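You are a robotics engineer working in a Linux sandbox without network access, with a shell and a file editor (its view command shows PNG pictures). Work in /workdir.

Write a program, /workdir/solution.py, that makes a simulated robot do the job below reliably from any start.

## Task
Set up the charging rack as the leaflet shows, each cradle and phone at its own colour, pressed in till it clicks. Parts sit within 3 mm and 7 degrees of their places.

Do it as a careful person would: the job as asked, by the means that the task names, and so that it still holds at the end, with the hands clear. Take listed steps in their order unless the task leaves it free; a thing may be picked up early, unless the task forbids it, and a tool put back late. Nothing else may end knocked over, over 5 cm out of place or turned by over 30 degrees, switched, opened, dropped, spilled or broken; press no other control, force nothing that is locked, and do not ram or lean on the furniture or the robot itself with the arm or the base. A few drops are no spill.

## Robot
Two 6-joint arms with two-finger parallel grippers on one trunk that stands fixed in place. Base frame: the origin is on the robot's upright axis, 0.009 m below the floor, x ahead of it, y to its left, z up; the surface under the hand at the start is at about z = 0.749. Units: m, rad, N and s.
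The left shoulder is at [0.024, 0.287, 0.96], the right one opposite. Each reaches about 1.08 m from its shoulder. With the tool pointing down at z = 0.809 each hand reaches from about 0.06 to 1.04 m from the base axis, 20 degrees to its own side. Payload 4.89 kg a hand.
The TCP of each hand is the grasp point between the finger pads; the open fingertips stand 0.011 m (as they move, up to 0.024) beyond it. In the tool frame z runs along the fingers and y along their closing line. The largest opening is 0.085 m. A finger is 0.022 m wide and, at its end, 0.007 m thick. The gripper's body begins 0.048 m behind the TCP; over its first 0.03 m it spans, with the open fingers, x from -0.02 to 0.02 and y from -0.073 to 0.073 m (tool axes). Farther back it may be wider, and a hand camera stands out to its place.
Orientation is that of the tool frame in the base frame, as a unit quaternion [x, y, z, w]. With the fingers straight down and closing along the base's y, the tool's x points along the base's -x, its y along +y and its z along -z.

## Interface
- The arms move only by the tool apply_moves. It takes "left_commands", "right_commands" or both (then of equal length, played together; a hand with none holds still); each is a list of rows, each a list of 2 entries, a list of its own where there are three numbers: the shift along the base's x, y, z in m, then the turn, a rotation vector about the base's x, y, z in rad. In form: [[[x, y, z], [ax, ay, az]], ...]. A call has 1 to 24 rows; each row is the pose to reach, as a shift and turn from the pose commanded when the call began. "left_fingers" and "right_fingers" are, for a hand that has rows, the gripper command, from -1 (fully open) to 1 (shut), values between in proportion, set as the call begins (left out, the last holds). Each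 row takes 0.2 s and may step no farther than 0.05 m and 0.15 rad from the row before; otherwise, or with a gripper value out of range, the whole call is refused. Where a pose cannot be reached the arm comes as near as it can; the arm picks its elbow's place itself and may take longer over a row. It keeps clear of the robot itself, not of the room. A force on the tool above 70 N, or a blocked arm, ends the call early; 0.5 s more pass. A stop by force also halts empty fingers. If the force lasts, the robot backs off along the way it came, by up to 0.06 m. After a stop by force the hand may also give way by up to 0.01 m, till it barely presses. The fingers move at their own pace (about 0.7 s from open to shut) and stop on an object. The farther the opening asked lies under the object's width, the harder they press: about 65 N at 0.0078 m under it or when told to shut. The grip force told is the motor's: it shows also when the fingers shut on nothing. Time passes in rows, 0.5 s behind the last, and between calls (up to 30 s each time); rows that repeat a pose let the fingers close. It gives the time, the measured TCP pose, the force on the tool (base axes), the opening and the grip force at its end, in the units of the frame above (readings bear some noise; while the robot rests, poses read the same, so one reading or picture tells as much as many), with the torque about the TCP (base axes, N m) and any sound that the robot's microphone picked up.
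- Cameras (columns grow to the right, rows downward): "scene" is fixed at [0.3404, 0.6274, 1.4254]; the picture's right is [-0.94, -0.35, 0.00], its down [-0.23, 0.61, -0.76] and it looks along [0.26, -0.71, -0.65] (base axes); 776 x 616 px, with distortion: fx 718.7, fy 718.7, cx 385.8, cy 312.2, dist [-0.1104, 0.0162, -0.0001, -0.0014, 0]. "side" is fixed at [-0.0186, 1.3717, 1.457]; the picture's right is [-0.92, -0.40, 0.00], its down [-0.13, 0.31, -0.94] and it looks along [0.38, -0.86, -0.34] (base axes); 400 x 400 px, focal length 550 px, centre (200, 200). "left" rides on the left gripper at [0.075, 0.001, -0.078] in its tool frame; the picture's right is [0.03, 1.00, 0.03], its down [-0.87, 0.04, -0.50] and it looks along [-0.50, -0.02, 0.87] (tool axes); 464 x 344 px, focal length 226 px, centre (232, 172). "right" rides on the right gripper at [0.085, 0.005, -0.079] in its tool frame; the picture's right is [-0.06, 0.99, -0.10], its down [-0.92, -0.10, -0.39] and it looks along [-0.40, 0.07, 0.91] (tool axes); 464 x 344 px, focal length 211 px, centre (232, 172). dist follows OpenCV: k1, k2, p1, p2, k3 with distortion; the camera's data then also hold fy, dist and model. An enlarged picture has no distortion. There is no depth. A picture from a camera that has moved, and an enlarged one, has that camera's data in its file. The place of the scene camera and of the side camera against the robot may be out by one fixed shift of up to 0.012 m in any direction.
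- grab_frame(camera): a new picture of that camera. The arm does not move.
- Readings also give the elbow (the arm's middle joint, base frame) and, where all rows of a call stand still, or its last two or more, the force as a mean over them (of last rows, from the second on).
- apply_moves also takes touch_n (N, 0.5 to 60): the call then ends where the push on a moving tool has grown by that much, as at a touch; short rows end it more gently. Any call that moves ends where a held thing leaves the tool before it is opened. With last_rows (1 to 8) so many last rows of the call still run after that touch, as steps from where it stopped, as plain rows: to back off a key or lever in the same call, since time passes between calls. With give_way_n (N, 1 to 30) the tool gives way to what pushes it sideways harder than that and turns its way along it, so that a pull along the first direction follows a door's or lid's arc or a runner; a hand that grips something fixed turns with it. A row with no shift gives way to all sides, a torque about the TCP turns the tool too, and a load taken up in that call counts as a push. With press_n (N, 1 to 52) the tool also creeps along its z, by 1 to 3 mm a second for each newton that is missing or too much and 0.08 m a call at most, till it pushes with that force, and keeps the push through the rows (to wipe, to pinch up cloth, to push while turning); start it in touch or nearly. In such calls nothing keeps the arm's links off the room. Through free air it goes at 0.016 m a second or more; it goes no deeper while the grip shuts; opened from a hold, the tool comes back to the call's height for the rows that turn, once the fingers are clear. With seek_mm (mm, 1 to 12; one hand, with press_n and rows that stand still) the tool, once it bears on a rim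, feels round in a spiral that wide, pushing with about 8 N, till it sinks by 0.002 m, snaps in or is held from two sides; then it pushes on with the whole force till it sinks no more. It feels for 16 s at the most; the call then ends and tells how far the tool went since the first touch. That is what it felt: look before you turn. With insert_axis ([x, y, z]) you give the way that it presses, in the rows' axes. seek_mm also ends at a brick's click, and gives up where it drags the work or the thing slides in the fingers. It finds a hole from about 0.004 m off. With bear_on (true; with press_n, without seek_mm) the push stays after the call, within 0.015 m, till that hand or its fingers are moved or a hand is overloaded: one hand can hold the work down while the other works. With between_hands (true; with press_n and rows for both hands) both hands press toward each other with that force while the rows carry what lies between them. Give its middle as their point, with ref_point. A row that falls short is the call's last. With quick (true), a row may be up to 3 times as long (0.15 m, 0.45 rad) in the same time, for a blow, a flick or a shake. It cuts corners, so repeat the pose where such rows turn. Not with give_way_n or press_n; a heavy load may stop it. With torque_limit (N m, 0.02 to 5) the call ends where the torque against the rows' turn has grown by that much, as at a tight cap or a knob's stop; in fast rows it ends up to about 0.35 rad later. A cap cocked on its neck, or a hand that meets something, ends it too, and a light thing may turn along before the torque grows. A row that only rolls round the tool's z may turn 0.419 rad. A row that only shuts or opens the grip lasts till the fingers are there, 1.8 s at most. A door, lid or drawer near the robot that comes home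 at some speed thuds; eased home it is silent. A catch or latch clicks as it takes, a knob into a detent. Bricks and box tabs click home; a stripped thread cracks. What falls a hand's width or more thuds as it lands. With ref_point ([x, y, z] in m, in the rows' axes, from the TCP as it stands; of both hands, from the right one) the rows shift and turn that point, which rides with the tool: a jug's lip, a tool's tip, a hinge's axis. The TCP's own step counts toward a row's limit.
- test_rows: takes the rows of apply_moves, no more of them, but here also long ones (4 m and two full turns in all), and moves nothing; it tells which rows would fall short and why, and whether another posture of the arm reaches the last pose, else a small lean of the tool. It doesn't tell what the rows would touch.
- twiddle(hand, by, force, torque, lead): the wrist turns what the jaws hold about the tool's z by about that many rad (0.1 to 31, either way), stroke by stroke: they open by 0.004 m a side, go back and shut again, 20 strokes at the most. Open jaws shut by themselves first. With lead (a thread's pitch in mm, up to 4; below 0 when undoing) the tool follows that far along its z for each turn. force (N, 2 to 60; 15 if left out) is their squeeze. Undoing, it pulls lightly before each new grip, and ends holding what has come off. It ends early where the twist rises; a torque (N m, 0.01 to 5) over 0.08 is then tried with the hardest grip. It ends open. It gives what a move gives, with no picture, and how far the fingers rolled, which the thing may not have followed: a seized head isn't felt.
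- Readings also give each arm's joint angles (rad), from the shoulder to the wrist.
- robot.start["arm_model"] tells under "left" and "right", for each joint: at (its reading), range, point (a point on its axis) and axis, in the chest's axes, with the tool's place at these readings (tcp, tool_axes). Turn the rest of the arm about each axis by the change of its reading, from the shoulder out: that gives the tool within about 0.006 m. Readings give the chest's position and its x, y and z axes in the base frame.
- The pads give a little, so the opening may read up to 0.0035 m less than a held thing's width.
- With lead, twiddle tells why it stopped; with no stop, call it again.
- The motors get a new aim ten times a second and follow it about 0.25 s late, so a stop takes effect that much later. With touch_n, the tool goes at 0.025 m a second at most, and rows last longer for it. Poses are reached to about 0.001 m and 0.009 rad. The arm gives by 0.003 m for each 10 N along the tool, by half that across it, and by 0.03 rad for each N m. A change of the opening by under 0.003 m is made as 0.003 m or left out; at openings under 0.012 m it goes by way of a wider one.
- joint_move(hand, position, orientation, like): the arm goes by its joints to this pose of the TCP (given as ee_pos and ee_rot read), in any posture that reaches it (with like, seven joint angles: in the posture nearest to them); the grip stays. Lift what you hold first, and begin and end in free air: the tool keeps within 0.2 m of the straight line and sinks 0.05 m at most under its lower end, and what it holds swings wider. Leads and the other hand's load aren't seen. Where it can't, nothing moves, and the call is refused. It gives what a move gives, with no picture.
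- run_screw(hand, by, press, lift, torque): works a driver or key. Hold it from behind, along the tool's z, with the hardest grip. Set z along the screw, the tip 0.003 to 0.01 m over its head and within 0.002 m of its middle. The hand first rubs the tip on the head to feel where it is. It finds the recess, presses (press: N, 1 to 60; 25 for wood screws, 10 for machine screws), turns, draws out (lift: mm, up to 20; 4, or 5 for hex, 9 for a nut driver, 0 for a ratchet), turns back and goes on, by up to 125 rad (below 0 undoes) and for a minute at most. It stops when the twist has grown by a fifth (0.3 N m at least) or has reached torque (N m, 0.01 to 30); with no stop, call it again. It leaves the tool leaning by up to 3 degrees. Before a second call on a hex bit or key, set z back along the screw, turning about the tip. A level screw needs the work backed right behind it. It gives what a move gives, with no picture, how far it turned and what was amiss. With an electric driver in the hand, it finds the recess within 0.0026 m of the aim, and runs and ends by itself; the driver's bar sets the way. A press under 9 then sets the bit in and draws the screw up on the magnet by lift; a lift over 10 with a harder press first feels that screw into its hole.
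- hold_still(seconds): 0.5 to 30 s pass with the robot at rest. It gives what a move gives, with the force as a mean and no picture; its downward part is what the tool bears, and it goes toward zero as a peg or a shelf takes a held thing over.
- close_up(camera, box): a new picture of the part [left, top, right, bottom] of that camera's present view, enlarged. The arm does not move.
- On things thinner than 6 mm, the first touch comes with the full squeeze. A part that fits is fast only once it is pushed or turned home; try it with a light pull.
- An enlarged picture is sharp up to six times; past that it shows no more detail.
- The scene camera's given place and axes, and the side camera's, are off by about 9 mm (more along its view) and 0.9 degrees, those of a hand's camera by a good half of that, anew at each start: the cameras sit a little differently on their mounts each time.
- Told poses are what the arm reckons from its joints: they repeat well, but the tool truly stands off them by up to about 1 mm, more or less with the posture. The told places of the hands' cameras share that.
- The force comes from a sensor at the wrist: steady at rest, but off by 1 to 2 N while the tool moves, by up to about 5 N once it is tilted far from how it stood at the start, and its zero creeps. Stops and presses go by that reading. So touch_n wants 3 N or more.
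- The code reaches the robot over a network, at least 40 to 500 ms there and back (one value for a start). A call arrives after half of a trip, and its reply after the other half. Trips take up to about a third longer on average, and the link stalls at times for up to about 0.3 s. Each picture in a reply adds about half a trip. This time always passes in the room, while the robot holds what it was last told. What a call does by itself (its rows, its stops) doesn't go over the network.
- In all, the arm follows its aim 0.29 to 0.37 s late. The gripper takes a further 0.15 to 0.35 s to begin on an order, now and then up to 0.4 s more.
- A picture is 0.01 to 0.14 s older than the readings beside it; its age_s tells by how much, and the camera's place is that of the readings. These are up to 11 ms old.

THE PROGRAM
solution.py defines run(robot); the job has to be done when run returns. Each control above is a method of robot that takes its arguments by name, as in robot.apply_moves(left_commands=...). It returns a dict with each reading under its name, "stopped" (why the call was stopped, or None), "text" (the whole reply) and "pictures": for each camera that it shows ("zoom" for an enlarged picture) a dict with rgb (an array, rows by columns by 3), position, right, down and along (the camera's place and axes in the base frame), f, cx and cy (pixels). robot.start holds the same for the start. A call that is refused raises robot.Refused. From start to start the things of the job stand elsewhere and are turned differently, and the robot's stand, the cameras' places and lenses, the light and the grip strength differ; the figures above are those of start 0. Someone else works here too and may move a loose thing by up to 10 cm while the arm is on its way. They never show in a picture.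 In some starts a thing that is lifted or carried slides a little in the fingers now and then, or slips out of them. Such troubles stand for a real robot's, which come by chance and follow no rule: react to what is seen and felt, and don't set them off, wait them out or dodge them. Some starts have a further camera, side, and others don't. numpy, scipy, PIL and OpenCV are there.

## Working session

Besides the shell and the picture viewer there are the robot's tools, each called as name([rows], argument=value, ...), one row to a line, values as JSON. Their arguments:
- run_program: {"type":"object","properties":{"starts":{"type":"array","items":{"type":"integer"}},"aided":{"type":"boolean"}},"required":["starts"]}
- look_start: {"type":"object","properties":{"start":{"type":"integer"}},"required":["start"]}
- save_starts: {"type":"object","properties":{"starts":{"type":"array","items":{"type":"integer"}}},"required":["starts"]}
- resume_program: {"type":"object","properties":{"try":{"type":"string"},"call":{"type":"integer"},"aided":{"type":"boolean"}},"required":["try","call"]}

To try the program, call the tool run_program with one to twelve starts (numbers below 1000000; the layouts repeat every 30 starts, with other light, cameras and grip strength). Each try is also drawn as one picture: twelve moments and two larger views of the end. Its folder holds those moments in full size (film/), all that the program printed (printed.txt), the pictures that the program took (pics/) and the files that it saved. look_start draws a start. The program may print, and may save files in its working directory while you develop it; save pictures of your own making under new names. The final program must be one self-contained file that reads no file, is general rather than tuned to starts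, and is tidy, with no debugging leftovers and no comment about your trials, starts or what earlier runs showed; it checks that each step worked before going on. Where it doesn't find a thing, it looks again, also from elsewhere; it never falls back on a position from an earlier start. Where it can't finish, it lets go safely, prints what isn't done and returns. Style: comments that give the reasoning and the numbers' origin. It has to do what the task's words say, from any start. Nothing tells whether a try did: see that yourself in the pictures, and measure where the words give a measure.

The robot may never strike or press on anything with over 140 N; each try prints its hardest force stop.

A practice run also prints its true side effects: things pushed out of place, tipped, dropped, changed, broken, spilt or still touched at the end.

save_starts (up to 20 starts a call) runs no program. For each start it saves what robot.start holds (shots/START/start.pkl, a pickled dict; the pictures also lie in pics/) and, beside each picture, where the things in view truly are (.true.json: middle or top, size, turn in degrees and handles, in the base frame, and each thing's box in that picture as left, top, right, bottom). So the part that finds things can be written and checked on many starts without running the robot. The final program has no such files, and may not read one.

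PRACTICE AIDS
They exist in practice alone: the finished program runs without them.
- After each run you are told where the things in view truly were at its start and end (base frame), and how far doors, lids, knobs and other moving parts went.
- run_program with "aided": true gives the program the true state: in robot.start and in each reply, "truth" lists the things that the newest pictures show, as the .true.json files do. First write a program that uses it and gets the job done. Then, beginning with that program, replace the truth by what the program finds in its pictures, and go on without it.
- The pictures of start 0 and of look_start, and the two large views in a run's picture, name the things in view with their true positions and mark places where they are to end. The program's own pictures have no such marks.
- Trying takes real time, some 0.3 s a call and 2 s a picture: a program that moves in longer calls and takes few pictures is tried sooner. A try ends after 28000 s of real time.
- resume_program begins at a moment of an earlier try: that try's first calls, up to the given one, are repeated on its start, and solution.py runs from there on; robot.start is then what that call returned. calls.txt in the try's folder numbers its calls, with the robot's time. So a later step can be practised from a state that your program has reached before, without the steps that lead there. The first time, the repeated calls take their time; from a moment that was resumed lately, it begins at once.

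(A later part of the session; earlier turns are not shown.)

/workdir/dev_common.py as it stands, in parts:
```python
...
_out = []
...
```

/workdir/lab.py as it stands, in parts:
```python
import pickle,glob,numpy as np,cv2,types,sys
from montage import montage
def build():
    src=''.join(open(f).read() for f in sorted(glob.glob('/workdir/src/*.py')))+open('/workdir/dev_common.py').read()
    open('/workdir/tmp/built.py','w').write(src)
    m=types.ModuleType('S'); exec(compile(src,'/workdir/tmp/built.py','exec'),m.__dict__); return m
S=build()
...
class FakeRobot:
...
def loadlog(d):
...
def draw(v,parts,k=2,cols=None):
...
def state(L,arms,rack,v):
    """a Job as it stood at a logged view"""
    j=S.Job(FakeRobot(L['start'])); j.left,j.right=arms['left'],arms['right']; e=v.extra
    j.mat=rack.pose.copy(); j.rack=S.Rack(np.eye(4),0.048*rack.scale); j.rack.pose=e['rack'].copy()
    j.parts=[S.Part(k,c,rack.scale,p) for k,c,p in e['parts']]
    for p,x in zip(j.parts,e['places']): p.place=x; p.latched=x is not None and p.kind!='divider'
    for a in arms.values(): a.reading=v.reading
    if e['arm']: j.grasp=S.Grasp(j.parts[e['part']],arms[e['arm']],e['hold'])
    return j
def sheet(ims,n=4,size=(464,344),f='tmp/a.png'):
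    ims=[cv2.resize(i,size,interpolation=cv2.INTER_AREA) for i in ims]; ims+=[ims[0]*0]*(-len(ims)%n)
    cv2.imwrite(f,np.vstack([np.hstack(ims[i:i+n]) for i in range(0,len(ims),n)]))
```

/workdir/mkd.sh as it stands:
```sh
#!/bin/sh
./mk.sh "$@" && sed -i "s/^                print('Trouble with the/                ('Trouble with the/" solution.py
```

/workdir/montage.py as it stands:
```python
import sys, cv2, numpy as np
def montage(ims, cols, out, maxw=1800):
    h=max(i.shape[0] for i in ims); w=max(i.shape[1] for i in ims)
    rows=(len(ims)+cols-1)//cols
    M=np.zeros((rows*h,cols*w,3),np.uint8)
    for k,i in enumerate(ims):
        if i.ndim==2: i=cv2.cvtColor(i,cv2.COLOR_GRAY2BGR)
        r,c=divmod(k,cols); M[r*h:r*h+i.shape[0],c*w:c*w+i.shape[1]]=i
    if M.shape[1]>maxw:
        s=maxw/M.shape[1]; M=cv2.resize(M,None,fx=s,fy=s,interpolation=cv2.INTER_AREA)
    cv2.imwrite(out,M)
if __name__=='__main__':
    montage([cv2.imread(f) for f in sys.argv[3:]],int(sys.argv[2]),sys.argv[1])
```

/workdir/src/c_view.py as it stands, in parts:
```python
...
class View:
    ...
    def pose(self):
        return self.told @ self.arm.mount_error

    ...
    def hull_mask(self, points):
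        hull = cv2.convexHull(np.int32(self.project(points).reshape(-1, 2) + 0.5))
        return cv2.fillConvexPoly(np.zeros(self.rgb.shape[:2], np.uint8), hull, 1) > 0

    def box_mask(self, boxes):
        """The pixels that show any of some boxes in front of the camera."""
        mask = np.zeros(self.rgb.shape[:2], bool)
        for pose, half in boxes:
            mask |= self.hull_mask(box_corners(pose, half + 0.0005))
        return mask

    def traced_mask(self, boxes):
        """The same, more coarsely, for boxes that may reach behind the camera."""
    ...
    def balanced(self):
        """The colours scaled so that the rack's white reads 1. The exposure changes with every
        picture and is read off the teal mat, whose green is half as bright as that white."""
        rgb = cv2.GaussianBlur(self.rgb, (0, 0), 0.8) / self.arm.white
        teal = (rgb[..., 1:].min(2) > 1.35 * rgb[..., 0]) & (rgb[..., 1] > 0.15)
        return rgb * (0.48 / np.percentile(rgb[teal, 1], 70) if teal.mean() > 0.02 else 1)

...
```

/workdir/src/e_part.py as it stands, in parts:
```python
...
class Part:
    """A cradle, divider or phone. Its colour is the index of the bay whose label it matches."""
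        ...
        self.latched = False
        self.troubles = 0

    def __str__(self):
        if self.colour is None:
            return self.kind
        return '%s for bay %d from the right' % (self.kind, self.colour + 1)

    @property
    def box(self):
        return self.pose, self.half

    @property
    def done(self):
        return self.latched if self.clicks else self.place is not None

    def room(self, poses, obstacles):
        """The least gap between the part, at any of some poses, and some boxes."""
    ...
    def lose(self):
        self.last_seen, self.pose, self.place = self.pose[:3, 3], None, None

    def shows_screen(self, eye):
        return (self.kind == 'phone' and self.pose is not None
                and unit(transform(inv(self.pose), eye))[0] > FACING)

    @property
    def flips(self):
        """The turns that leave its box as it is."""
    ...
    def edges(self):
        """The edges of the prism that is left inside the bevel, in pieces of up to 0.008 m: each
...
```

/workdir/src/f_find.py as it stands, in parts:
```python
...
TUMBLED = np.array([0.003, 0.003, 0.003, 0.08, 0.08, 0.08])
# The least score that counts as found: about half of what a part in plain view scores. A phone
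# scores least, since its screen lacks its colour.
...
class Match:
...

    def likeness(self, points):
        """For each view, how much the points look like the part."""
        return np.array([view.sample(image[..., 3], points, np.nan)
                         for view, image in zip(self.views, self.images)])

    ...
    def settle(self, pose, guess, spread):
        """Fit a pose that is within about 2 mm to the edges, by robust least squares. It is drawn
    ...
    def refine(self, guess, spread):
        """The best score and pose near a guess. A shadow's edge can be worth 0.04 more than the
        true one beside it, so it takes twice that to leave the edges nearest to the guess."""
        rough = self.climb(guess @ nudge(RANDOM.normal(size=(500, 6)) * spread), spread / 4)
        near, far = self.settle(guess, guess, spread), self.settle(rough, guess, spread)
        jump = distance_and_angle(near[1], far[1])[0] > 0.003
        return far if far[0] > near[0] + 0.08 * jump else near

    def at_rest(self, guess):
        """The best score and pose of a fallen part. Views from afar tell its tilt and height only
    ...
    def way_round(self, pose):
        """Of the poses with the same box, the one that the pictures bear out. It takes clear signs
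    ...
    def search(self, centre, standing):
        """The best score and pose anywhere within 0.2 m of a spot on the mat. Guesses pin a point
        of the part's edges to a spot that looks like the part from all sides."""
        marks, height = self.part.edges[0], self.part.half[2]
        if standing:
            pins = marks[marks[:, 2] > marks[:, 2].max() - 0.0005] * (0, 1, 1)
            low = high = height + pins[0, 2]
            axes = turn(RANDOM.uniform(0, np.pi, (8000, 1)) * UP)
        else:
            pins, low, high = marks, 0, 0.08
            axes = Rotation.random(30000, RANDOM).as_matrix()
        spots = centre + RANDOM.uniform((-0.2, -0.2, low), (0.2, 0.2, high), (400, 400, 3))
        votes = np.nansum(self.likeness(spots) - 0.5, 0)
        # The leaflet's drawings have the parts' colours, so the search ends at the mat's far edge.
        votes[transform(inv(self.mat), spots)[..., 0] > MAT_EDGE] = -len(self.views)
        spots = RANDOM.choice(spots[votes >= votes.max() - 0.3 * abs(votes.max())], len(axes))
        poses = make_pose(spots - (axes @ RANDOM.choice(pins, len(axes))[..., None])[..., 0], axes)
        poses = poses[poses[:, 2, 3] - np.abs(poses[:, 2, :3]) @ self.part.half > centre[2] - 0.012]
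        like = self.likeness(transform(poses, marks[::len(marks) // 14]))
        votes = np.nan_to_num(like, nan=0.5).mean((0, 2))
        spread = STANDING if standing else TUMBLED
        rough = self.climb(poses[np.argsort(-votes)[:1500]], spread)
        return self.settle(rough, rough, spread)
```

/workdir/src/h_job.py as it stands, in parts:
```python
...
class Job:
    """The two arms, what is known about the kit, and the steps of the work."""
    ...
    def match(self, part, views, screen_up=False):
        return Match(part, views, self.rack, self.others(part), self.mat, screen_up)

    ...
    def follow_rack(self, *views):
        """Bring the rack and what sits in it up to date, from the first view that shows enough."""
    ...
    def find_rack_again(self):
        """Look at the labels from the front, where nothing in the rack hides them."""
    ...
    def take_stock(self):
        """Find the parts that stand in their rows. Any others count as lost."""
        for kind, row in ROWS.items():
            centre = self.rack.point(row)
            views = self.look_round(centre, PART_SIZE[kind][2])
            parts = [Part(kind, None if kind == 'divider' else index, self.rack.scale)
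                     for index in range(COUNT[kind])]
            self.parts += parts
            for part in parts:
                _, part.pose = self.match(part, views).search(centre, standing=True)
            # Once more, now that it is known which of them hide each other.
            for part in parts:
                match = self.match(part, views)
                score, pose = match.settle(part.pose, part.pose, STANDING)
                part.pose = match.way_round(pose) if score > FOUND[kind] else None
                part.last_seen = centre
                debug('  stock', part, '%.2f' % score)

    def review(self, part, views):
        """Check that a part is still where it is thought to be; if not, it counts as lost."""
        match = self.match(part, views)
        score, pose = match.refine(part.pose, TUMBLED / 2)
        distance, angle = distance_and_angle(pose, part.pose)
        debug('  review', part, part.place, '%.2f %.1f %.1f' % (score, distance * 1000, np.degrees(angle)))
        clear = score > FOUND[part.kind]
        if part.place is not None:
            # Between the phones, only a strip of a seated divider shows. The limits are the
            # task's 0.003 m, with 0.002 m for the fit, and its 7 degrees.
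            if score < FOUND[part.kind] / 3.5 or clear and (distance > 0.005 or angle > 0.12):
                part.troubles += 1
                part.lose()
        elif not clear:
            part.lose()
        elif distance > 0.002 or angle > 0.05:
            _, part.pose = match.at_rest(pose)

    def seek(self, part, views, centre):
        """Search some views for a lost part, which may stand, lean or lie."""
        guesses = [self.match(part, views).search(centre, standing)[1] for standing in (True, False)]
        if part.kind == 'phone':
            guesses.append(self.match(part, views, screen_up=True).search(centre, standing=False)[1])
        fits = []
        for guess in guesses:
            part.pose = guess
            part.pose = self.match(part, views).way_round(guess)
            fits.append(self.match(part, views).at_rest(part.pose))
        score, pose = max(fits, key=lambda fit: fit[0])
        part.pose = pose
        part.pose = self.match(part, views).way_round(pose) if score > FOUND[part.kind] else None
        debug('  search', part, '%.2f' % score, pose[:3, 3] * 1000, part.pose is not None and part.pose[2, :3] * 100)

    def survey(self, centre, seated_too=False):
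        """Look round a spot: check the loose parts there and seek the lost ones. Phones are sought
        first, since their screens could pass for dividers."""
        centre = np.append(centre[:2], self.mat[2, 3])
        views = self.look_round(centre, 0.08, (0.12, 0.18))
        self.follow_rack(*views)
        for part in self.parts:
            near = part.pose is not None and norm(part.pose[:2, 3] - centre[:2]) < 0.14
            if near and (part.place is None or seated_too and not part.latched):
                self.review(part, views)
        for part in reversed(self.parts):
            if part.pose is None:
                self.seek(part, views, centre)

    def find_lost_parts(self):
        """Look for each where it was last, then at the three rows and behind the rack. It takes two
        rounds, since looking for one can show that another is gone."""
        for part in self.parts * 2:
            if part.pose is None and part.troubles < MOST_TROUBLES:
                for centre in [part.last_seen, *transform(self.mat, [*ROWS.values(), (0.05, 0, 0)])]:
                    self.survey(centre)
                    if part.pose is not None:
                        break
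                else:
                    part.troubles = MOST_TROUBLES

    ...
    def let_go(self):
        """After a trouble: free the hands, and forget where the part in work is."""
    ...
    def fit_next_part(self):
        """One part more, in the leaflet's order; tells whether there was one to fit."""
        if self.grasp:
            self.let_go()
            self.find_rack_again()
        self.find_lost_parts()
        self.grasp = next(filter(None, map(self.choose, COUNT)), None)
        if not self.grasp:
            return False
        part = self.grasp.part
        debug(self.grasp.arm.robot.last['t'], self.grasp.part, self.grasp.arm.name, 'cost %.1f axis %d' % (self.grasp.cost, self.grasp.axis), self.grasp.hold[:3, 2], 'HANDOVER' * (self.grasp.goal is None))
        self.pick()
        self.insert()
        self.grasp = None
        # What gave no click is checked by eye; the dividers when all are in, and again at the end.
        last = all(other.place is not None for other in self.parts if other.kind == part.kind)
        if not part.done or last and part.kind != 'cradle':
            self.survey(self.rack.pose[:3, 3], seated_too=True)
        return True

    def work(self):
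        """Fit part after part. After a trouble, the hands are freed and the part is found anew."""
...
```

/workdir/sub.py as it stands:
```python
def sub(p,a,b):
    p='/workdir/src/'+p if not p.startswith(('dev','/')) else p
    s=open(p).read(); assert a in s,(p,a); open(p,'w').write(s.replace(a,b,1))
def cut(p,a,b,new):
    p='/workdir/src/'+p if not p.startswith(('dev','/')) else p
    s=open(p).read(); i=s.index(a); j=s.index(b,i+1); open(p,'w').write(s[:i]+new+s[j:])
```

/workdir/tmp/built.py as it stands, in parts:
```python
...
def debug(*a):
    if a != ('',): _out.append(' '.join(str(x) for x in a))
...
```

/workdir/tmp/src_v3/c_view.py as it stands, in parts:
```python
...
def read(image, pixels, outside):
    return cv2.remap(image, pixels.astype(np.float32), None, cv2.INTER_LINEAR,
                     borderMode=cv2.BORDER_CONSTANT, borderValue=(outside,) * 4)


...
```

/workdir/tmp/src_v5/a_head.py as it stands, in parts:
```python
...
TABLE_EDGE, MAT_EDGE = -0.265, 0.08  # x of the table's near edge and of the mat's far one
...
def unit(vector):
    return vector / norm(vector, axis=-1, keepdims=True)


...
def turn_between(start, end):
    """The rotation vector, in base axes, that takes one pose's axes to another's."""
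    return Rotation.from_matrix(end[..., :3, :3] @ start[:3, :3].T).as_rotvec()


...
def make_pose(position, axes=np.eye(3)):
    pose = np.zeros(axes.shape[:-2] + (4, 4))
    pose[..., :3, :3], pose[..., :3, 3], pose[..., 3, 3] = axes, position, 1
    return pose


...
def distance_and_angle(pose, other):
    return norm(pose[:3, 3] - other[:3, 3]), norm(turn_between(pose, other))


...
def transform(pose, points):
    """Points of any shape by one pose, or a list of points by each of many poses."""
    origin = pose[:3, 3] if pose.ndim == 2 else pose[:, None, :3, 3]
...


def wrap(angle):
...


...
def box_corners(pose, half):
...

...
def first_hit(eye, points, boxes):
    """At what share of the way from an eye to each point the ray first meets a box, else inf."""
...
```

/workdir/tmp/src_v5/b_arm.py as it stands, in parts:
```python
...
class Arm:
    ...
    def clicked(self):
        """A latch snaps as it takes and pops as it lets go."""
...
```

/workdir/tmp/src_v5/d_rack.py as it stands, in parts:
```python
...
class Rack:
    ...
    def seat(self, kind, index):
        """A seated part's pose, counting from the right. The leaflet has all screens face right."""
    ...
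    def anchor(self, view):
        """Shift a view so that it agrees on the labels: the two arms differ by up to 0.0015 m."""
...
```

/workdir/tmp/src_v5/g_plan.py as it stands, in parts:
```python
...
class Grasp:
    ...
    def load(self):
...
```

```bash
cd /workdir && sed -i "s#sorted(glob.glob('/workdir/src/\*.py'))#sorted(glob.glob(os.environ.get('SRC','/workdir/src')+'/*.py'))#; s/^import pickle,glob/import os,pickle,glob/" lab.py && cat dev_common.py && cat > t40.py <<'EOF'
# phones: stock, look_again, held fit and searches against the truth, for the source in $SRC
from lab import *
from numpy.linalg import inv,norm
np.set_printoptions(precision=2,suppress=True,linewidth=250)
def true_at(T,kind,x,lim=0.02):
    c=[t for t in T or [] if t['name'].split()[1]==kind and norm(t['centre']-x)<lim]
    return min(c,key=lambda t:norm(t['centre']-x)) if c else None
def one(d):
    L,arms,views,rack=loadlog(d); R=dict(stock=[],again=[],held=[])
    V=[v for v in views if v.tag=='look_round/take_stock']
    j=S.Job(FakeRobot(L["start"])); j.left,j.right=arms['left'],arms['right']; j.rack=rack; j.mat=rack.pose.copy()
    first=[v for v in views if v.tag.startswith('look_again')][0]
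    j.parts=[p for p in mkparts(first.extra,rack) if p.kind!='phone']
    V=V[14:21]; j.look_round=lambda *a: V; rows=S.ROWS; S.ROWS={'phone':rows['phone']}; S._out.clear(); j.take_stock(); S.ROWS=rows
    for p,o in zip(j.parts[11:],S._out):
        t=p.pose is not None and true_at([t for v in V for t in v.truth],'phone',p.pose[:3,3])
        if not t: R['stock'].append([0,9,9,9,99]); continue
        y=np.degrees(S.wrap(np.radians(t['yaw'])-np.arctan2(p.pose[1,0],p.pose[0,0])))
        R['stock'].append([float(o.split()[-1]),*(1000*(t['centre']-p.pose[:3,3])),y])
    for i,v in enumerate(views):
        e=v.extra
        if not e or e['part'] is None or e['parts'][e['part']][0]!='phone': continue
        if v.tag.startswith('look_again'):
            j=state(L,arms,rack,v); p=j.grasp.part
            if p.pose[2,2]<0.99: continue
            t=true_at(v.truth,'phone',p.pose[:3,3],0.004)
            if not t: continue
            m=j.match(p,[v]); s,pose=m.settle(p.pose,p.pose,S.TUMBLED/6); rv,_=m.refine(p.pose,S.STANDING*(2,5,1,1,1,1))
            R['again'].append([s,rv-s,*(1000*(t['centre']-pose[:3,3])@pose[:3,:3])])
        if v.tag.startswith('watch') and i+1<len(views):
            o=views[i+1]; j=state(L,arms,rack,v); g=j.grasp; p=g.part; guess=g.held_pose
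            t=true_at(v.truth+o.truth,'phone',guess[:3,3]); nxt=[w for w in views[i+2:] if w.extra['places'][e['part']] is not None]
            if not t or not nxt or not g.holding: continue
            idx=nxt[0].extra['places'][e['part']]; r=j.rack
            later=[x for x in (true_at(w.truth,'phone',r.seat(p.kind,idx)[:3,3]) for w in nxt[:4]) if x]
            if not later: continue
            true=(np.array(t['centre'])-later[0]['centre'])@r.seat(p.kind,idx)[:3,:3]
            j.follow_rack(o,v); r.anchor(o); r.anchor(v); p.pose=guess; m=j.match(p,[v,o]); s,pose=m.refine(guess,g.spread)
            flip=S.distance_and_angle(m.way_round(pose),pose)[1]>1
            back=[S.distance_and_angle(way(j,p,[v,o],pose@f),pose)[1]<1 for f in p.flips if np.trace(f)<3.5]
            R['held'].append([s,flip,np.mean(back),*(1000*((inv(r.seat(p.kind,idx))@pose)[:3,3]-true))])
    return R
def way(j,p,V,pose):
    p.pose=pose; return j.match(p,V).way_round(pose)
if __name__=='__main__':
    cv2.setNumThreads(1)
    from multiprocessing import Pool
    with Pool(2) as P: R=P.map(one,sorted(glob.glob('runs/018_*')+glob.glob('runs/019_*')))
    pickle.dump(R,open('tmp/t40_%s.pkl'%os.path.basename(os.environ.get('SRC','cur')),'wb'))
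    for k in R[0]:
        A=np.array(sum((r[k] for r in R),[]),float); print(k,len(A),'mean',A.mean(0),'sd',A.std(0),'min',A.min(0),'max',A.max(0))
EOF
python3 - <<'EOF'
s=open('/workdir/lab.py').read()
s=s.replace("j.parts=[S.Part(k,c,rack.scale,p) for k,c,p in e['parts']]","j.parts=mkparts(e,rack)")
s+='''
def mkparts(e,rack):
    P=[S.Part(k,c,rack.scale) for k,c,p in e['parts']]
    for q,(k,c,p) in zip(P,e['parts']): q.pose=p
    return P
'''
open('/workdir/lab.py','w').write(s)
EOF
export OMP_NUM_THREADS=1; time SRC=tmp/src_v5 python3 t40.py
```

```text
# ---- development harness
import pickle, time, traceback
np.set_printoptions(precision=1, suppress=True, linewidth=200)
_out = []
def debug(*a):
    if a != ('',): _out.append(' '.join(str(x) for x in a))
class Spy:
    def __init__(self, robot):
        self.r = robot; self.start = robot.start; self.Refused = robot.Refused; self.log = []; self.calls = []; self.tag = ''; self.last = robot.start
        self.truth = robot.start.get('truth'); self.extra=None
    def __getattr__(self, name):
        def call(**kw):
            r = getattr(self.r, name)(**kw)
            if 't' in r: self.last = r
            self.calls.append((name, kw, {k: v for k, v in r.items() if k not in ('pictures', 'truth')}))
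            if r.get('stopped') and 'as much as was asked' not in r['stopped']: debug('   STOP', r.get('t'), r['stopped'])
            if r.get('heard') and r['heard'] != 'snap': debug('   HEARD', r.get('t'), r['heard'])
            for k, p in r['pictures'].items():
                self.truth = r.get('truth')
                self.log.append(dict(tag=self.tag, cam=kw['camera'], pic=p, truth=r.get('truth'), extra=self.extra, reading={k: v for k, v in self.last.items() if k not in ('pictures', 'truth', 'text')}))
            return r
        return call
    def save(self, **more):
        open('debug.txt', 'w').write('\n'.join(_out) + '\n')
        pickle.dump(dict(start=self.start, log=self.log, calls=self.calls, **more), open('log.pkl', 'wb'))
_pinit = Part.__init__
def _pi(self, k, c, s, pose=None): _pinit(self, k, c, s); self.pose = pose
Part.__init__ = _pi
NAMES = ['pink', 'green', 'yellow', 'orange', 'red']
def true_pose(t):
    return make_pose(t['centre'], turn(np.radians(t['yaw']) * UP))
def true_parts(truth, scale):
    return [Part(t['name'].split()[1], NAMES.index(t['name'].split()[0]) if 'grey' not in t['name'] else None, scale, true_pose(t)) for t in truth]
stock 110 mean [ 0.56 -0.14  0.03 -0.08 -0.03] sd [0.12 0.58 0.52 0.53 0.38] min [ 0.33 -1.37 -1.09 -1.31 -0.88] max [0.82 1.29 1.21 1.   0.76]
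again 120 mean [ 0.76  0.01  0.15 -0.03 -0.03] sd [0.15 0.05 0.67 0.55 0.56] min [ 0.24 -0.09 -1.28 -1.06 -1.32] max [0.96 0.28 3.54 2.35 1.31]
held 111 mean [0.67 0.01 0.33 0.12 0.02 0.05] sd [0.15 0.09 0.03 1.66 0.56 0.93] min [ 0.18  0.    0.   -1.09 -1.38 -1.7 ] max [ 0.88  1.    0.33 16.85  1.56  3.83]
real	3m1.157s
user	5m25.182s
sys	0m3.935s
```

```bash
cd /workdir && export OMP_NUM_THREADS=1; time python3 t40.py
```

```text
stock 110 mean [ 0.56 -0.15  0.02 -0.08 -0.05] sd [0.1  0.57 0.52 0.53 0.39] min [ 0.34 -1.42 -1.09 -1.31 -0.88] max [0.8  1.33 1.21 1.   0.7 ]
again 120 mean [ 0.76  0.01  0.15 -0.03 -0.03] sd [0.14 0.05 0.67 0.55 0.56] min [ 0.28 -0.09 -1.28 -1.06 -1.32] max [0.96 0.28 3.54 2.35 1.31]
held 111 mean [0.69 0.01 0.33 0.12 0.02 0.03] sd [0.12 0.09 0.03 1.66 0.56 0.94] min [ 0.32  0.    0.   -1.09 -1.38 -1.7 ] max [ 0.88  1.    0.33 16.85  1.6   3.83]
real	3m6.604s
user	5m36.560s
sys	0m3.430s
```

```bash
cd /workdir && python3 - <<'EOF'
import pickle,numpy as np,glob
np.set_printoptions(precision=2,suppress=True,linewidth=250)
D=sorted(glob.glob('runs/018_*')+glob.glob('runs/019_*'))
R=pickle.load(open('tmp/t40_cur.pkl','rb'))
for d,r in zip(D,R):
    for h in r['held']:
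        if np.abs(h[3:]).max()>1.5 or h[1]: print(d,'held',np.array(h))
    for h in r['again']:
        if np.abs(h[2:]).max()>1.5 or h[1]>0.1: print(d,'again',np.array(h))
EOF
cat > t41.py <<'EOF'
# every logged survey with a lost phone: seek it again, against the truth
from lab import *
from numpy.linalg import inv,norm
import time
KIND=sys.argv[1]
def one(d):
    L,arms,views,rack=loadlog(d); out=[]
    idx=[i for i,v in enumerate(views) if v.tag=='look_round/survey'][::7]
    names={}
    for v in views:
        if v.tag.startswith('look_again'):
            for k,c,p in v.extra['parts']:
                for t in v.truth:
                    if p is not None and c is not None and norm(t['centre']-p[:3,3])<0.003: names.setdefault(c,t['name'].split()[0])
    for i in idx:
        V=views[i:i+7]; j=state(L,arms,rack,V[0]); c=V[0].extra['centre']; c=np.append(c[:2],j.mat[2,3])
        for p in reversed(j.parts):
            if p.pose is not None or p.kind!=KIND: continue
            S._out.clear(); t0=time.time(); j.seek(p,V,c)
            T=[t for v in V for t in v.truth if t['name']=='%s %s'%(names.get(p.colour,'grey'),p.kind)]
            sc=S._out[-1].split('[')[0].split()[-1]
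            if not T: out.append('%s %4.0f not in view, score %s'%(d[5:],V[0].reading['t'],sc)); continue
            t=min(T,key=lambda t:norm(t['centre']-(c if p.pose is None else p.pose[:3,3])))
            s='%s %4.0f %s off %3.0f tilt %3d'%(d[5:],V[0].reading['t'],sc,1000*norm((t['centre']-c)[:2]),t['tilt'])
            if p.pose is not None: s+=' | tilt %3.0f screen %+.1f err %.1f'%(np.degrees(np.arccos(np.clip(p.pose[2,2],-1,1))),p.pose[2,0],1000*norm(t['centre']-p.pose[:3,3]))
            out.append(s+' %.0fs'%(time.time()-t0))
    return out
if __name__=='__main__':
    cv2.setNumThreads(1)
    from multiprocessing import Pool
    with Pool(2) as P:
        for r in P.imap(one,sorted(sum((glob.glob('runs/'+a) for a in sys.argv[2:]),[]))):
            for l in r: print(l,flush=True)
EOF
export OMP_NUM_THREADS=1; python3 t41.py phone '018_*' '019_*' '02*' > tmp/cur.txt;  SRC=tmp/src_v5 python3 t41.py phone '018_*' '019_*' '02*' > tmp/v5.txt; paste tmp/cur.txt <(cut -c17- tmp/v5.txt | sed 's/off.*|//')
```

```text
runs/018_start105 again [ 0.63  0.15  0.32 -0.14 -0.84]
runs/018_start107 again [0.65 0.01 1.64 0.51 0.84]
runs/018_start91 held [ 0.47  0.    0.33 -1.05 -0.59  2.64]
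runs/018_start92 held [ 0.71  0.    0.33 -0.12  0.09 -1.7 ]
runs/018_start93 held [ 0.65  0.    0.33 -1.01 -1.38  1.95]
runs/018_start94 held [ 0.41  0.    0.33 -0.1   0.82 -1.61]
runs/018_start98 held [ 0.5   0.    0.33 -0.67 -0.61  1.75]
runs/018_start98 again [ 0.44  0.28  0.26 -0.1   0.44]
runs/018_start98 again [0.6  0.14 1.18 0.02 0.04]
runs/018_start98 again [0.53 0.13 0.58 0.21 0.05]
runs/018_start98 again [0.28 0.25 0.05 0.14 0.32]
runs/018_start98 again [ 0.33  0.23  0.21 -0.11 -0.7 ]
runs/018_start99 held [ 0.71  0.    0.33  0.25 -0.52  3.6 ]
runs/019_start130 held [ 0.8   0.    0.33  0.12  0.45 -1.64]
runs/019_start131 again [0.76 0.02 0.48 2.35 0.4 ]
runs/019_start132 again [ 0.56 -0.03  3.54 -0.98 -0.81]
runs/019_start134 held [ 0.67  0.    0.33 -0.27  1.6   0.32]
runs/019_start139 held [ 0.68  0.    0.33 -0.28 -1.38  1.59]
runs/019_start139 again [0.75 0.1  0.71 0.2  0.76]
runs/019_start62 held [0.71 0.   0.33 0.85 0.42 1.74]
runs/019_start65 held [0.47 0.   0.33 0.21 0.06 1.52]
runs/019_start76 held [ 0.71  0.    0.33 16.85  0.85  3.83]
runs/019_start76 held [ 0.75  1.    0.    0.06  0.47 -0.59]
018_start94 1152 0.81 off  58 tilt 100 | tilt 101 screen -0.9 err 2.3 15s	 0.81  tilt 101 screen -0.9 err 2.3 5s
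018_start94 1215 0.85 off  81 tilt  80 | tilt  79 screen -0.9 err 1.4 14s	 0.85  tilt  79 screen -0.9 err 1.4 6s
018_start98 1002 0.66 off   0 tilt   0 | tilt   0 screen +0.0 err 0.4 14s	 0.53  tilt   0 screen -0.0 err 0.4 5s
018_start98 1182 0.50 off   0 tilt   0 | tilt   0 screen -0.0 err 0.7 14s	 0.48  tilt   0 screen -0.0 err 0.6 5s
019_start130 1026 0.77 off  89 tilt  90 | tilt  90 screen -0.0 err 0.6 14s	6 0.73  tilt  90 screen -0.0 err 0.5 5s
019_start131 1306 0.66 off   1 tilt   0 | tilt   0 screen +0.0 err 1.4 15s	6 0.60  tilt   0 screen +0.0 err 1.4 6s
019_start132 1029 0.73 off   0 tilt   0 | tilt   0 screen -0.0 err 1.0 14s	9 0.67  tilt   0 screen -0.0 err 1.1 5s
019_start133  944 0.50 off   4 tilt   0 | tilt   0 screen +0.0 err 1.1 15s	4 0.47  tilt   0 screen +0.0 err 1.0 6s
019_start134 1717 0.55 off   2 tilt   0 | tilt   0 screen +0.0 err 0.8 14s	7 0.46  tilt   0 screen -0.0 err 0.7 5s
019_start139 1008 0.73 off   5 tilt   6 | tilt   6 screen -0.0 err 1.3 15s	8 0.64  tilt   6 screen -0.0 err 1.2 5s
019_start62 1098 0.59 off   1 tilt   0 | tilt   0 screen -0.0 err 0.8 15s	 0.54  tilt   0 screen -0.0 err 0.8 6s
019_start62 1198 0.65 off   2 tilt   0 | tilt   0 screen -0.0 err 0.9 13s	 0.65  tilt   0 screen -0.0 err 0.9 5s
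019_start62 1250 0.63 off   1 tilt   0 | tilt   0 screen -0.0 err 1.0 13s	 0.62  tilt   0 screen -0.0 err 1.0 5s
019_start65  942 0.76 off  68 tilt 104 | tilt 105 screen -1.0 err 1.9 15s	 0.76  tilt 105 screen -1.0 err 2.0 6s
019_start65  973 0.35 off  44 tilt  89 | tilt  92 screen +1.0 err 1.6 14s	 0.13 off  44 tilt  89 6s
019_start65 1007 0.33 off 226 tilt  89 | tilt  82 screen +1.0 err 7.7 14s	 0.19  tilt  86 screen +1.0 err 6.9 6s
019_start65 1161 0.71 off   3 tilt  90 | tilt  90 screen -1.0 err 2.9 13s	 0.71  tilt  90 screen -1.0 err 3.0 6s
019_start65 1338 0.30 off  17 tilt  90 | tilt  87 screen +1.0 err 0.8 14s	 0.04 off  17 tilt  90 6s
019_start65 1368 0.30 off 231 tilt  90 | tilt  89 screen +1.0 err 1.9 14s	 0.23  tilt  91 screen -0.1 err 42.7 5s
019_start65 1429 0.30 off  48 tilt  90 | tilt  96 screen +1.0 err 4.4 14s	 0.18 off  48 tilt  90 6s
019_start76 1446 0.51 off   1 tilt   0 | tilt   0 screen -0.0 err 0.5 12s	 0.41  tilt   0 screen -0.0 err 1.4 6s
019_start76 1560 0.57 off  18 tilt  17 | tilt  17 screen +0.3 err 1.1 13s	 0.41  tilt 163 screen +0.3 err 1.0 6s
019_start76 1900 0.67 off   0 tilt 180 | tilt 180 screen +0.0 err 1.0 13s	 0.58  tilt 180 screen +0.0 err 1.0 6s
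019_start78 1180 0.74 off   2 tilt   0 | tilt   0 screen -0.0 err 0.8 13s	 0.73  tilt   0 screen -0.0 err 0.8 5s
020_start65  936 0.48 off 174 tilt 104 | tilt 101 screen -1.0 err 2.1 13s	 0.45  tilt 101 screen -1.0 err 3.0 5s
020_start65 1037 0.70 off  58 tilt  96 | tilt  97 screen -0.9 err 1.2 12s	 0.65  tilt  98 screen -0.9 err 1.5 5s
020_start65 1073 0.34 off  44 tilt  89 | tilt  92 screen +1.0 err 1.7 13s	 0.12 off  44 tilt  89 6s
020_start65 1108 0.33 off 226 tilt  89 | tilt  89 screen +1.0 err 3.3 12s	 0.20  tilt  87 screen +1.0 err 5.2 6s
020_start65 1162 0.37 off  44 tilt  89 | tilt  91 screen +1.0 err 1.0 12s	 0.19  tilt  91 screen +0.8 err 11.5 6s
020_start65 1197 0.35 off 226 tilt  89 | tilt  85 screen +1.0 err 4.6 12s	 0.28  tilt  87 screen +0.7 err 55.5 6s
020_start65 1458 0.50 off   1 tilt   0 | tilt   0 screen +0.0 err 0.7 12s	 0.40  tilt   0 screen +0.0 err 0.7 5s
020_start65 1766 0.40 off   1 tilt   0 | tilt   0 screen +0.0 err 1.0 11s	 0.39  tilt   0 screen +0.0 err 1.0 5s
020_start65 1950 0.39 off   1 tilt   0 | tilt   0 screen +0.0 err 0.6 12s	 0.38  tilt   0 screen +0.0 err 0.6 5s
020_start65 2143 0.50 off   1 tilt   0 | tilt   0 screen +0.0 err 1.2 12s	 0.40  tilt   0 screen +0.0 err 1.2 5s
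020_start65 2334 0.41 off   5 tilt  84 | tilt  84 screen +1.0 err 2.2 13s	 0.13 off   5 tilt  84 6s
020_start65 2366 0.35 off 231 tilt  84 | tilt  84 screen +1.0 err 0.6 12s	 0.24  tilt  82 screen +0.7 err 54.8 6s
020_start65 2431 0.39 off  14 tilt  93 | tilt  87 screen +1.0 err 3.2 13s	 0.08 off  14 tilt  93 6s
020_start65 2461 0.37 off 239 tilt  93 | tilt  93 screen +1.0 err 1.2 13s	 0.15 off 239 tilt  93 6s
020_start65 2487 0.00 off 411 tilt  93 12s	 0.01 off 411 tilt  93 6s
020_start65 2518 0.39 off  98 tilt  93 | tilt  87 screen +1.0 err 2.6 13s	 0.10 off  98 tilt  93 6s
020_start65 2549 0.03 off 180 tilt  93 13s	 0.04 off 180 tilt  93 6s
```

```bash
cd /workdir && cat sub.py && cat dev_drop.py && grep -h "review divider [0-5]" runs/018_*/debug.txt runs/019_*/debug.txt | awk '{print $4, $5, $6}' | sort -n | awk 'NR<=25' | tr '\n' ';'; grep -h "review divider [0-5]" runs/018_*/debug.txt runs/019_*/debug.txt | wc -l;  grep -h "review divider [0-5]" runs/018_*/debug.txt runs/019_*/debug.txt | awk '$4>0.2 && ($5>3 || $6>4){print $4, $5, $6}' | sort -n | tr '\n' ';'
```

```text
def sub(p,a,b):
    p='/workdir/src/'+p if not p.startswith(('dev','/')) else p
    s=open(p).read(); assert a in s,(p,a); open(p,'w').write(s.replace(a,b,1))
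def cut(p,a,b,new):
    p='/workdir/src/'+p if not p.startswith(('dev','/')) else p
    s=open(p).read(); i=s.index(a); j=s.index(b,i+1); open(p,'w').write(s[:i]+new+s[j:])
_run = run
class Dropper(Job):
    """opens the fingers at a random moment early in some carries"""
    def __init__(self, robot):
        super().__init__(robot)
        self.rng = np.random.default_rng(int(abs(robot.start['pictures']['left']['position'][0]) * 1e6) + SEED)
        self.todo = {k: int(self.rng.integers(6 if k == 'divider' else 5)) for k in KINDS}
    def carry(self, end, planned=None):
        g = self.grasp; arm = g.arm; k = g.part.kind
        if planned and self.todo.get(k) == sum(p.place is not None for p in self.parts if p.kind == k):
            del self.todo[k]; follow = arm.follow
            def cutshort(poses, **o):
                del arm.follow
                first = int(np.argmax(poses[:, 2, 3] > arm.tool[2, 3] + 0.025))
                n = min(first + int(self.rng.integers(0, ROWS_LATER)), len(poses) - 2); debug('  INDUCED', n, len(poses))
                follow(poses[:n + 1]); w = g.width + 0.006
                follow(poses[n + 1:n + 3], **{arm.name + '_fingers': max(-1, 1 - 2 * w / FULL_OPENING)}); arm.grip(w); arm.grip(0)
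                return 'induced: the held thing left the tool'
            arm.follow = cutshort
        super().carry(end, planned)
def run(robot): _run(robot, Dropper)
SEED, KINDS, ROWS_LATER = 0, list(ROWS), 8
0.05 0.9 1.3;0.09 0.6 1.0;0.10 1.9 0.5;0.11 2.1 3.4;0.12 2.1 0.5;0.13 1.4 0.7;0.13 2.4 2.9;0.13 2.6 4.0;0.13 3.0 4.0;0.14 0.4 0.6;0.14 2.0 1.5;0.14 2.0 3.7;0.14 2.7 2.8;0.15 0.7 1.0;0.15 0.8 0.3;0.15 0.8 1.1;0.15 1.4 1.7;0.15 2.1 3.1;0.16 0.1 0.4;0.16 0.3 0.3;0.16 0.3 0.9;0.16 0.6 0.7;0.16 0.6 0.8;0.16 0.6 1.4;0.16 1.0 3.4;277
0.47 3.2 2.4;0.49 3.2 3.1;0.49 3.9 1.7;0.50 3.1 0.2;0.50 3.1 2.0;0.53 3.4 1.0;0.53 3.6 1.4;0.53 4.2 0.0;0.54 4.0 0.8;0.57 2.0 4.1;0.57 3.4 2.4;0.57 3.5 0.9;
```

```bash
cd /workdir && grep -l "review divider [0-5] 0.05" runs/018_*/debug.txt runs/019_*/debug.txt; grep -B8 -A14 "review divider [0-5] 0.05" runs/018_*/debug.txt runs/019_*/debug.txt | cut -d/ -f3- | cut -c10-140;  grep "review divider [0-5]" runs/018_*/debug.txt runs/019_*/debug.txt | awk '$5>0.2 && ($6>3.3){print}'
```

```text
runs/019_start65/debug.txt
-  UNTRACKED
-  review phone for bay 3 from the right None 0.08 0.7 7.8
-  review phone for bay 4 from the right None 0.01 1.4 2.8
-  review phone for bay 5 from the right None 0.64 1.6 0.5
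-  search phone for bay 1 from the right 0.76 [746.  -75.2 763.5] [-96.4  -8.7 -25.1]
-  search phone for bay 3 from the right 0.72 [803.7 -80.7 768.7] [-87.8 -46.1 -12.9]
-  search phone for bay 4 from the right 0.16 [815.2 -73.2 794.3] False
-  UNTRACKED
:  review divider 0 0.05 0.9 1.3
-  review phone for bay 1 from the right None 0.79 0.6 0.6
-  review phone for bay 2 from the right None 0.38 1.1 1.0
-  review phone for bay 3 from the right None 0.76 0.8 1.4
-  search divider 0.34 [872.9 -64.6 778.9] [ 97.7  -1.1 -21.2]
-  search phone for bay 4 from the right 0.13 [823.4 -91.1 806.6] False
-  search phone for bay 4 from the right 0.36 [859.8 -86.3 757. ] [ 59.5 -80.2   5.4]
-1019.9 phone for bay 5 from the right left cost 1.8 axis 0 [ 0.  0. -1.] 
-  again 0.86 0.86 [0.1 0.1 0.1]
-  short 0.4
-  held 0.18 [ 0.1  0.8 -0.4] [0.3 0.  0. ]
-  merit 
-  proud 0.5 []
-  pressed [-1.5  0.3 10.5] [-0.1 -0.1 -1.3] [ 0.   0.  -6.9] ['snap']
-1065.3 phone for bay 1 from the right right cost 6.1 axis 1 [1.  0.  0.3] HANDOVER
runs/018_start95/debug.txt:  review divider 5 0.49 3.9 1.7
runs/018_start95/debug.txt:  review divider 0 0.54 4.0 0.8
runs/018_start98/debug.txt:  review divider 4 0.53 3.4 1.0
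runs/019_start132/debug.txt:  review divider 0 0.53 4.2 0.0
runs/019_start134/debug.txt:  review divider 0 0.57 3.5 0.9
runs/019_start76/debug.txt:  review divider 5 0.53 3.6 1.4
runs/019_start78/debug.txt:  review divider 0 0.57 3.4 2.4
```

```bash
cd /workdir && python3 - <<'EOF'
from sub import *
cut('f_find.py','# The least score that counts','    def likeness(self, points):','''# The least score that counts as found: about half of what a part in plain view scores. For a phone,
# that is one that lies screen up.
FOUND = {'cradle': 0.4, 'divider': 0.25, 'phone': 0.18}


class Match:
    """Fits a part's outline to some views."""

    def __init__(self, part, views, rack, others, mat, screen_up=False):
        """Each view gets a fourth channel: how much it looks like the part. What could be mistaken
        for it is blanked out and, if its pose is roughly known, what stands before its edges."""
        self.part, self.views, self.mat = part, views, mat
        self.images, self.shines = [], []
        floor = mat @ make_pose((TABLE_EDGE - 1, 0, -0.01)), np.array([1, 2, 0.005])
        dark_things = [other.box for other in others if other.kind != 'cradle']
        twins = [other.box for other in others if other.colour == part.colour]
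        for view in views:
            like = view.likeness(part.colour)
            dark_anyway = view.box_mask(dark_things) | view.traced_mask([floor])
            like[dark_anyway if part.colour is None else view.box_mask(twins)] = np.nan
            if part.pose is not None:
                like[self.hidden(view, [other.box for other in [rack] + others])] = np.nan
            self.shines.append(np.float32(like * view.balanced.max(2) + 0.05))
            # All screens look alike, so one counts only where it is expected, and a little less.
            if screen_up or part.shows_screen(view.pose[:3, 3]):
                dark = view.likeness(None)
                like = np.maximum(like, np.where(dark_anyway & (dark > 0.3), np.nan, 0.8 * dark))
            self.images.append(np.float32(np.dstack([view.balanced, like])))

    def hidden(self, view, boxes):
        """The pixels where any of some boxes stands before the part's edges, give or take 0.005 m."""
        marks, mask = transform(self.part.pose, self.part.edges[0]), view.box_mask([])
        margin = box_corners(np.eye(4), 0.005)
        for box in boxes:
            behind = marks[first_hit(view.pose[:3, 3], marks, [box]) < 1]
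            if len(behind):
                mask |= view.box_mask([box]) & view.hull_mask(behind[:, None] + margin)
        return mask

''')
cut('e_part.py','    def shows_screen','    @property\n    def flips','''    def shows_screen(self, eye):
        """Whether it is a phone whose screen an eye sees at more than a grazing angle."""
        return (self.kind == 'phone' and self.pose is not None
                and unit(transform(inv(self.pose), eye))[0] > 0.15)

''')
cut('h_job.py','    def seek(self','    def survey(self','''    def seek(self, part, views, centre):
        """Search some views for a lost part, which may stand, lean or lie. How it should look
        depends on its pose, so each guess is matched anew."""
        def match_at(pose):
            part.pose = pose
            return self.match(part, views)

        match = match_at(None)
        guesses = [match.search(centre, standing) for standing in (True, False)]
        if part.kind == 'phone':
            guesses.append(self.match(part, views, screen_up=True).search(centre, standing=False))
        guesses = [match_at(guess).way_round(guess) for guess in guesses]
        score, pose = max((match_at(guess).at_rest(guess) for guess in guesses), key=lambda fit: fit[0])
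        part.pose = match_at(pose).way_round(pose) if score > FOUND[part.kind] else None
        debug('  search', part, '%.2f' % score, pose[:3, 3] * 1000, part.pose is not None and part.pose[2, :3] * 100)

''')
sub('f_find.py','"""The best score and pose anywhere within 0.2 m of a spot on the mat. Guesses pin a point\n        of the part\'s edges to a spot that looks like the part from all sides."""','"""The best pose anywhere within 0.2 m of a spot on the mat. Guesses pin a point of the\n        part\'s edges to a spot that looks like the part from all sides."""')
sub('f_find.py','        return self.settle(rough, rough, spread)\n','        return self.settle(rough, rough, spread)[1]\n')
sub('h_job.py','_, part.pose = self.match(part, views).search(centre, standing=True)','part.pose = self.match(part, views).search(centre, standing=True)')
cut('h_job.py','    def find_lost_parts','        """Look for each where','''    def check_rack(self):
        """Check by eye what sits in the rack without having clicked."""
        if any(part.place is not None and not part.latched for part in self.parts):
            self.survey(self.rack.pose[:3, 3], seated_too=True)

    def find_lost_parts(self):
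''')
cut('h_job.py','        if self.grasp:\n            self.let_go()\n            self.find_rack_again()','        self.grasp = next(filter','''        if self.grasp:  # the last one ran into trouble; if it fell, it may have hit the rack
            self.let_go()
            self.find_rack_again()
            self.find_lost_parts()
            self.check_rack()
        self.find_lost_parts()
''')
cut('h_job.py','        # What gave no click is checked','        return True\n\n    def work','''        # The dividers are checked when all of them are in, and again at the end.
        last = all(other.place is not None for other in self.parts if other.kind == part.kind)
        if not part.done or last and part.kind != 'cradle':
            self.check_rack()
''')
EOF
cat > t42.py <<'EOF'
# seated dividers in logged rack surveys: score and offset of the free fit
from lab import *
from numpy.linalg import inv,norm
def one(d):
    L,arms,views,rack=loadlog(d); out=[]
    idx=[i for i,v in enumerate(views) if v.tag=='look_round/survey'][::7]
    for i in idx:
        V=views[i:i+7]; j=state(L,arms,rack,V[0]); c=V[0].extra['centre']
        if norm(c[:2]-j.rack.pose[:2,3])>0.003: continue
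        j.follow_rack(*V); n=sum(p.kind=='phone' and p.place is not None for p in j.parts)
        for p in j.parts:
            if p.kind=='divider' and p.place is not None:
                s,pose=j.match(p,V).refine(p.pose,S.TUMBLED/2); e=inv(p.pose)@pose
                out.append((d[5:],n,p.place,s,*(e[:3,3]*1000),*np.degrees(S.turn_between(np.eye(4),e))))
    return out
if __name__=='__main__':
    cv2.setNumThreads(1)
    from multiprocessing import Pool
    np.set_printoptions(precision=2)
    with Pool(2) as P: R=sum(P.map(one,sorted(sum((glob.glob('runs/'+a) for a in sys.argv[1:]),[]))),[])
    A=np.array([r[1:] for r in R]); print(len(A),'min score',np.sort(A[:,2])[:8])
    for r,a in zip(R,A):
        if a[2]>0.2 and (norm(a[3:6])>3 or norm(a[6:])>4): print(r[0],a)
EOF
export OMP_NUM_THREADS=1; time python3 t42.py '018_*' '019_*'
```

```text
264 min score [0.09 0.12 0.12 0.13 0.13 0.13 0.13 0.13]
018_start92 [ 0.    5.    0.48 -0.4  -0.   -3.46  0.47  2.17  0.46]
018_start92 [ 5.    2.    0.22 -1.36  1.04  0.45 -1.16 -3.06 -2.38]
018_start94 [ 0.    5.    0.49 -0.53 -0.28 -3.15 -0.02  3.07  0.52]
018_start95 [ 0.    5.    0.49 -0.26  0.54 -3.84 -1.11 -1.32  0.2 ]
018_start95 [ 0.    0.    0.54  1.5  -0.07 -3.72  0.51 -0.54  0.34]
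018_start98 [ 0.    0.    0.57  0.53  0.52 -2.92  0.08  0.5   0.2 ]
018_start98 [ 0.    4.    0.52  0.42 -0.84  3.25 -0.5   0.6   0.11]
018_start99 [ 0.    5.    0.44 -0.45  0.2  -2.97  0.04  3.08  0.4 ]
019_start130 [ 0.    0.    0.5   0.91  0.54 -2.94  0.13  0.13 -0.03]
019_start132 [ 0.    0.    0.53  1.26  0.22 -4.02  0.01 -0.02 -0.01]
019_start134 [ 0.    0.    0.57  0.98  0.65 -3.31 -0.89  0.05 -0.04]
019_start76 [ 0.    5.    0.53 -0.29  0.69 -3.52  0.91  0.02 -1.08]
019_start78 [ 0.    0.    0.58  0.72 -0.07 -3.91  0.74  2.45  0.39]
real	2m1.090s
user	3m33.367s
sys	0m4.034s
```

```bash
cd /workdir && python3 - <<'EOF'
from sub import *
cut('h_job.py','            # Between the phones, only a strip','                part.troubles += 1\n                part.lose()','''            # Between the phones, only a strip of a seated divider shows. Its depth was felt; for
            # the rest, the limits are the task's 0.003 m and 7 degrees.
            askew = norm((pose - part.pose)[:2, 3]) > 0.003 or angle > 0.12
            if score < FOUND[part.kind] / 3.5 or clear and askew:
''')
EOF
sed -n '/def review/,/def seek/p' src/h_job.py; cp -r src tmp/src_v6; ./mkd.sh dev_run.py dev_state.py; python3 -c "
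import re
s=open('dev_state.py').read(); print(len(s))"
```

```text
    def review(self, part, views):
        """Check that a part is still where it is thought to be; if not, it counts as lost."""
        match = self.match(part, views)
        score, pose = match.refine(part.pose, TUMBLED / 2)
        distance, angle = distance_and_angle(pose, part.pose)
        debug('  review', part, part.place, '%.2f %.1f %.1f' % (score, distance * 1000, np.degrees(angle)))
        clear = score > FOUND[part.kind]
        if part.place is not None:
            # Between the phones, only a strip of a seated divider shows. Its depth was felt; for
            # the rest, the limits are the task's 0.003 m and 7 degrees.
            askew = norm((pose - part.pose)[:2, 3]) > 0.003 or angle > 0.12
            if score < FOUND[part.kind] / 3.5 or clear and askew:
                part.troubles += 1
                part.lose()
        elif not clear:
            part.lose()
        elif distance > 0.002 or angle > 0.05:
            _, part.pose = match.at_rest(pose)

    def seek(self, part, views, centre):
11275
```

resume_program(try="019_start65", call=440, aided=true)

```text
start 65: the program ran to its end; ended at 1182 s after 104 calls; force stops 0; side effects: none; picture: runs/022_start65/film.png
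truly, at the start (base frame, m): grey divider middle [0.675, 0.285, 0.774], turned -36.0 degrees; grey divider middle [0.717, 0.288, 0.774], turned -176.0 degrees; grey divider middle [0.76, 0.291, 0.774], turned -134.0 degrees; grey divider middle [0.803, 0.295, 0.774], turned 41.0 degrees; grey divider middle [0.846, 0.298, 0.774], turned -176.0 degrees; grey divider middle [0.889, 0.301, 0.774], turned -37.0 degrees; red cradle middle [0.713, -0.059, 0.758], turned -83.0 degrees; red phone middle [0.698, -0.155, 0.808], turned -173.0 degrees; orange cradle middle [0.694, 0.186, 0.758], turned 75.0 degrees; orange phone middle [0.866, -0.131, 0.808], turned -126.0 degrees; yellow cradle middle [0.72, 0.139, 0.758], turned 90.0 degrees; yellow phone middle [0.823, -0.136, 0.808], turned 58.0 degrees; green cradle middle [0.734, 0.068, 0.758], turned 77.0 degrees; green phone middle [0.917, -0.127, 0.808], turned -176.0 degrees; pink cradle middle [0.716, 0.007, 0.758], turned -84.0 degrees; pink phone middle [0.763, -0.145, 0.808], turned 74.0 degrees
truly, at the end (base frame, m): grey divider middle [0.867, 0.107, 0.786], turned -86.0 degrees; grey divider middle [0.864, 0.151, 0.786], turned -86.0 degrees; grey divider middle [0.876, -0.013, 0.786], turned 95.0 degrees; grey divider middle [0.874, 0.017, 0.786], turned 94.0 degrees; grey divider middle [0.86, 0.196, 0.786], turned -86.0 degrees; grey divider middle [0.871, 0.062, 0.786], turned -86.0 degrees; red cradle middle [0.862, 0.174, 0.769], turned 95.0 degrees; red phone middle [0.862, 0.174, 0.831], turned -86.0 degrees; orange cradle middle [0.865, 0.129, 0.769], turned 95.0 degrees; orange phone middle [0.872, -0.087, 0.774], turned -8.0 degrees; yellow cradle middle [0.869, 0.084, 0.769], turned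 94.0 degrees; yellow phone middle [0.803, -0.082, 0.769], turned -17.0 degrees; green cradle middle [0.872, 0.04, 0.769], turned 95.0 degrees; green phone middle [0.872, 0.04, 0.831], turned -85.0 degrees; pink cradle middle [0.876, -0.005, 0.769], turned -85.0 degrees; pink phone middle [0.747, -0.076, 0.765], turned -86.0 degrees
Not done: the divider
Not done: the phone for bay 1 from the right
Not done: the phone for bay 3 from the right
Not done: the phone for bay 4 from the right
VERDICT 16 [('grey divider', np.float64(14.5), 1, 32), ('orange phone', np.float64(223.4), 78, 89), ('yellow phone', np.float64(189.3), 69, 96), ('pink phone', np.float64(160.9), 0, 104)]
```

```bash
cd /workdir && cut -c1-130 runs/022_start65/debug.txt | sed 's/ from the right//' | grep -v merit | head -90; ls runs/022_start65/film
```

```text
  search phone for bay 1 0.48 [746.1 -77.7 764.9] [-98.   -1.3 -19.6]
948.6 phone for bay 5 left cost 1.8 axis 0 [ 0.  0. -1.] 
  again 0.85 0.85 [0.1 0.1 0.1]
  short -0.0
  held 0.53 [-0.  -0.3 -0.6] [0.1 0.  0.1]
  proud 0.9 []
  pressed [-1.7  0.3 10.9] [-0.2  0.4 -1.3] [-0.   0.  -6.9] ['snap']
1004.2 phone for bay 3 right cost 4.5 axis 0 [ 0.   0.3 -1. ] 
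  again 0.03 0.09 [-0.  0. -0.]
  TROUBLE it has been moved
  UNTRACKED
  review phone for bay 1 None 0.78 2.8 5.8
  review phone for bay 2 None 0.54 2.1 2.4
  review phone for bay 4 None 0.05 0.9 1.2
  search phone for bay 4 0.36 [870.9 -85.8 774.6] [98.8 15.4 -2.6]
  search phone for bay 3 0.74 [803.5 -81.  768.3] [-88.6 -44.9 -11.7]
  review divider 3 0.53 0.5 0.6
  review divider 4 0.40 0.7 0.6
  review divider 2 0.47 2.4 3.3
  review divider 1 0.42 0.6 1.4
  review divider 5 0.27 1.8 2.6
  review divider 0 -0.00 0.1 0.1
  search divider 0.39 [876.1 -14.1 786.2] [-55.9   4.5  82.8]
1112.4 phone for bay 2 right cost 3.5 axis 1 [-0.5  0.  -0.9] 
  again 0.70 0.69 [-0.2 -0.3 -0.1]
  short 0.9
  UNTRACKED
  held 0.63 [0.5 0.  0.7] [ 0.7 -0.5 -0.7]
  proud 1.1 []
  pressed [-2.5  0.4 12.8] [-0.8 -0.2 -1.3] [ 0.   0.  -9.2] ['snap']
real 206.81778478622437
00_927s.png
01_976s.png
02_976s.png
03_1030s.png
04_1030s.png
05_1092s.png
06_1092s.png
07_1151s.png
08_1151s.png
09_1182s.png
10_1182s.png
11_1182s.png
```

```bash
cd /workdir && cat > t43.py <<'EOF'
from lab import *
L,arms,views,rack=loadlog('runs/022_start65')
idx=[i for i,v in enumerate(views) if v.tag=='look_round/survey']
j=state(L,arms,rack,views[-1])
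ims=[draw(views[i],[p for p in j.parts if p.place is None and p.pose is not None]) for i in idx[7:14:2]+idx[14:21:4]]
sheet(ims,3,(620,460))
EOF
python3 t43.py
```

```text
(no output)
```

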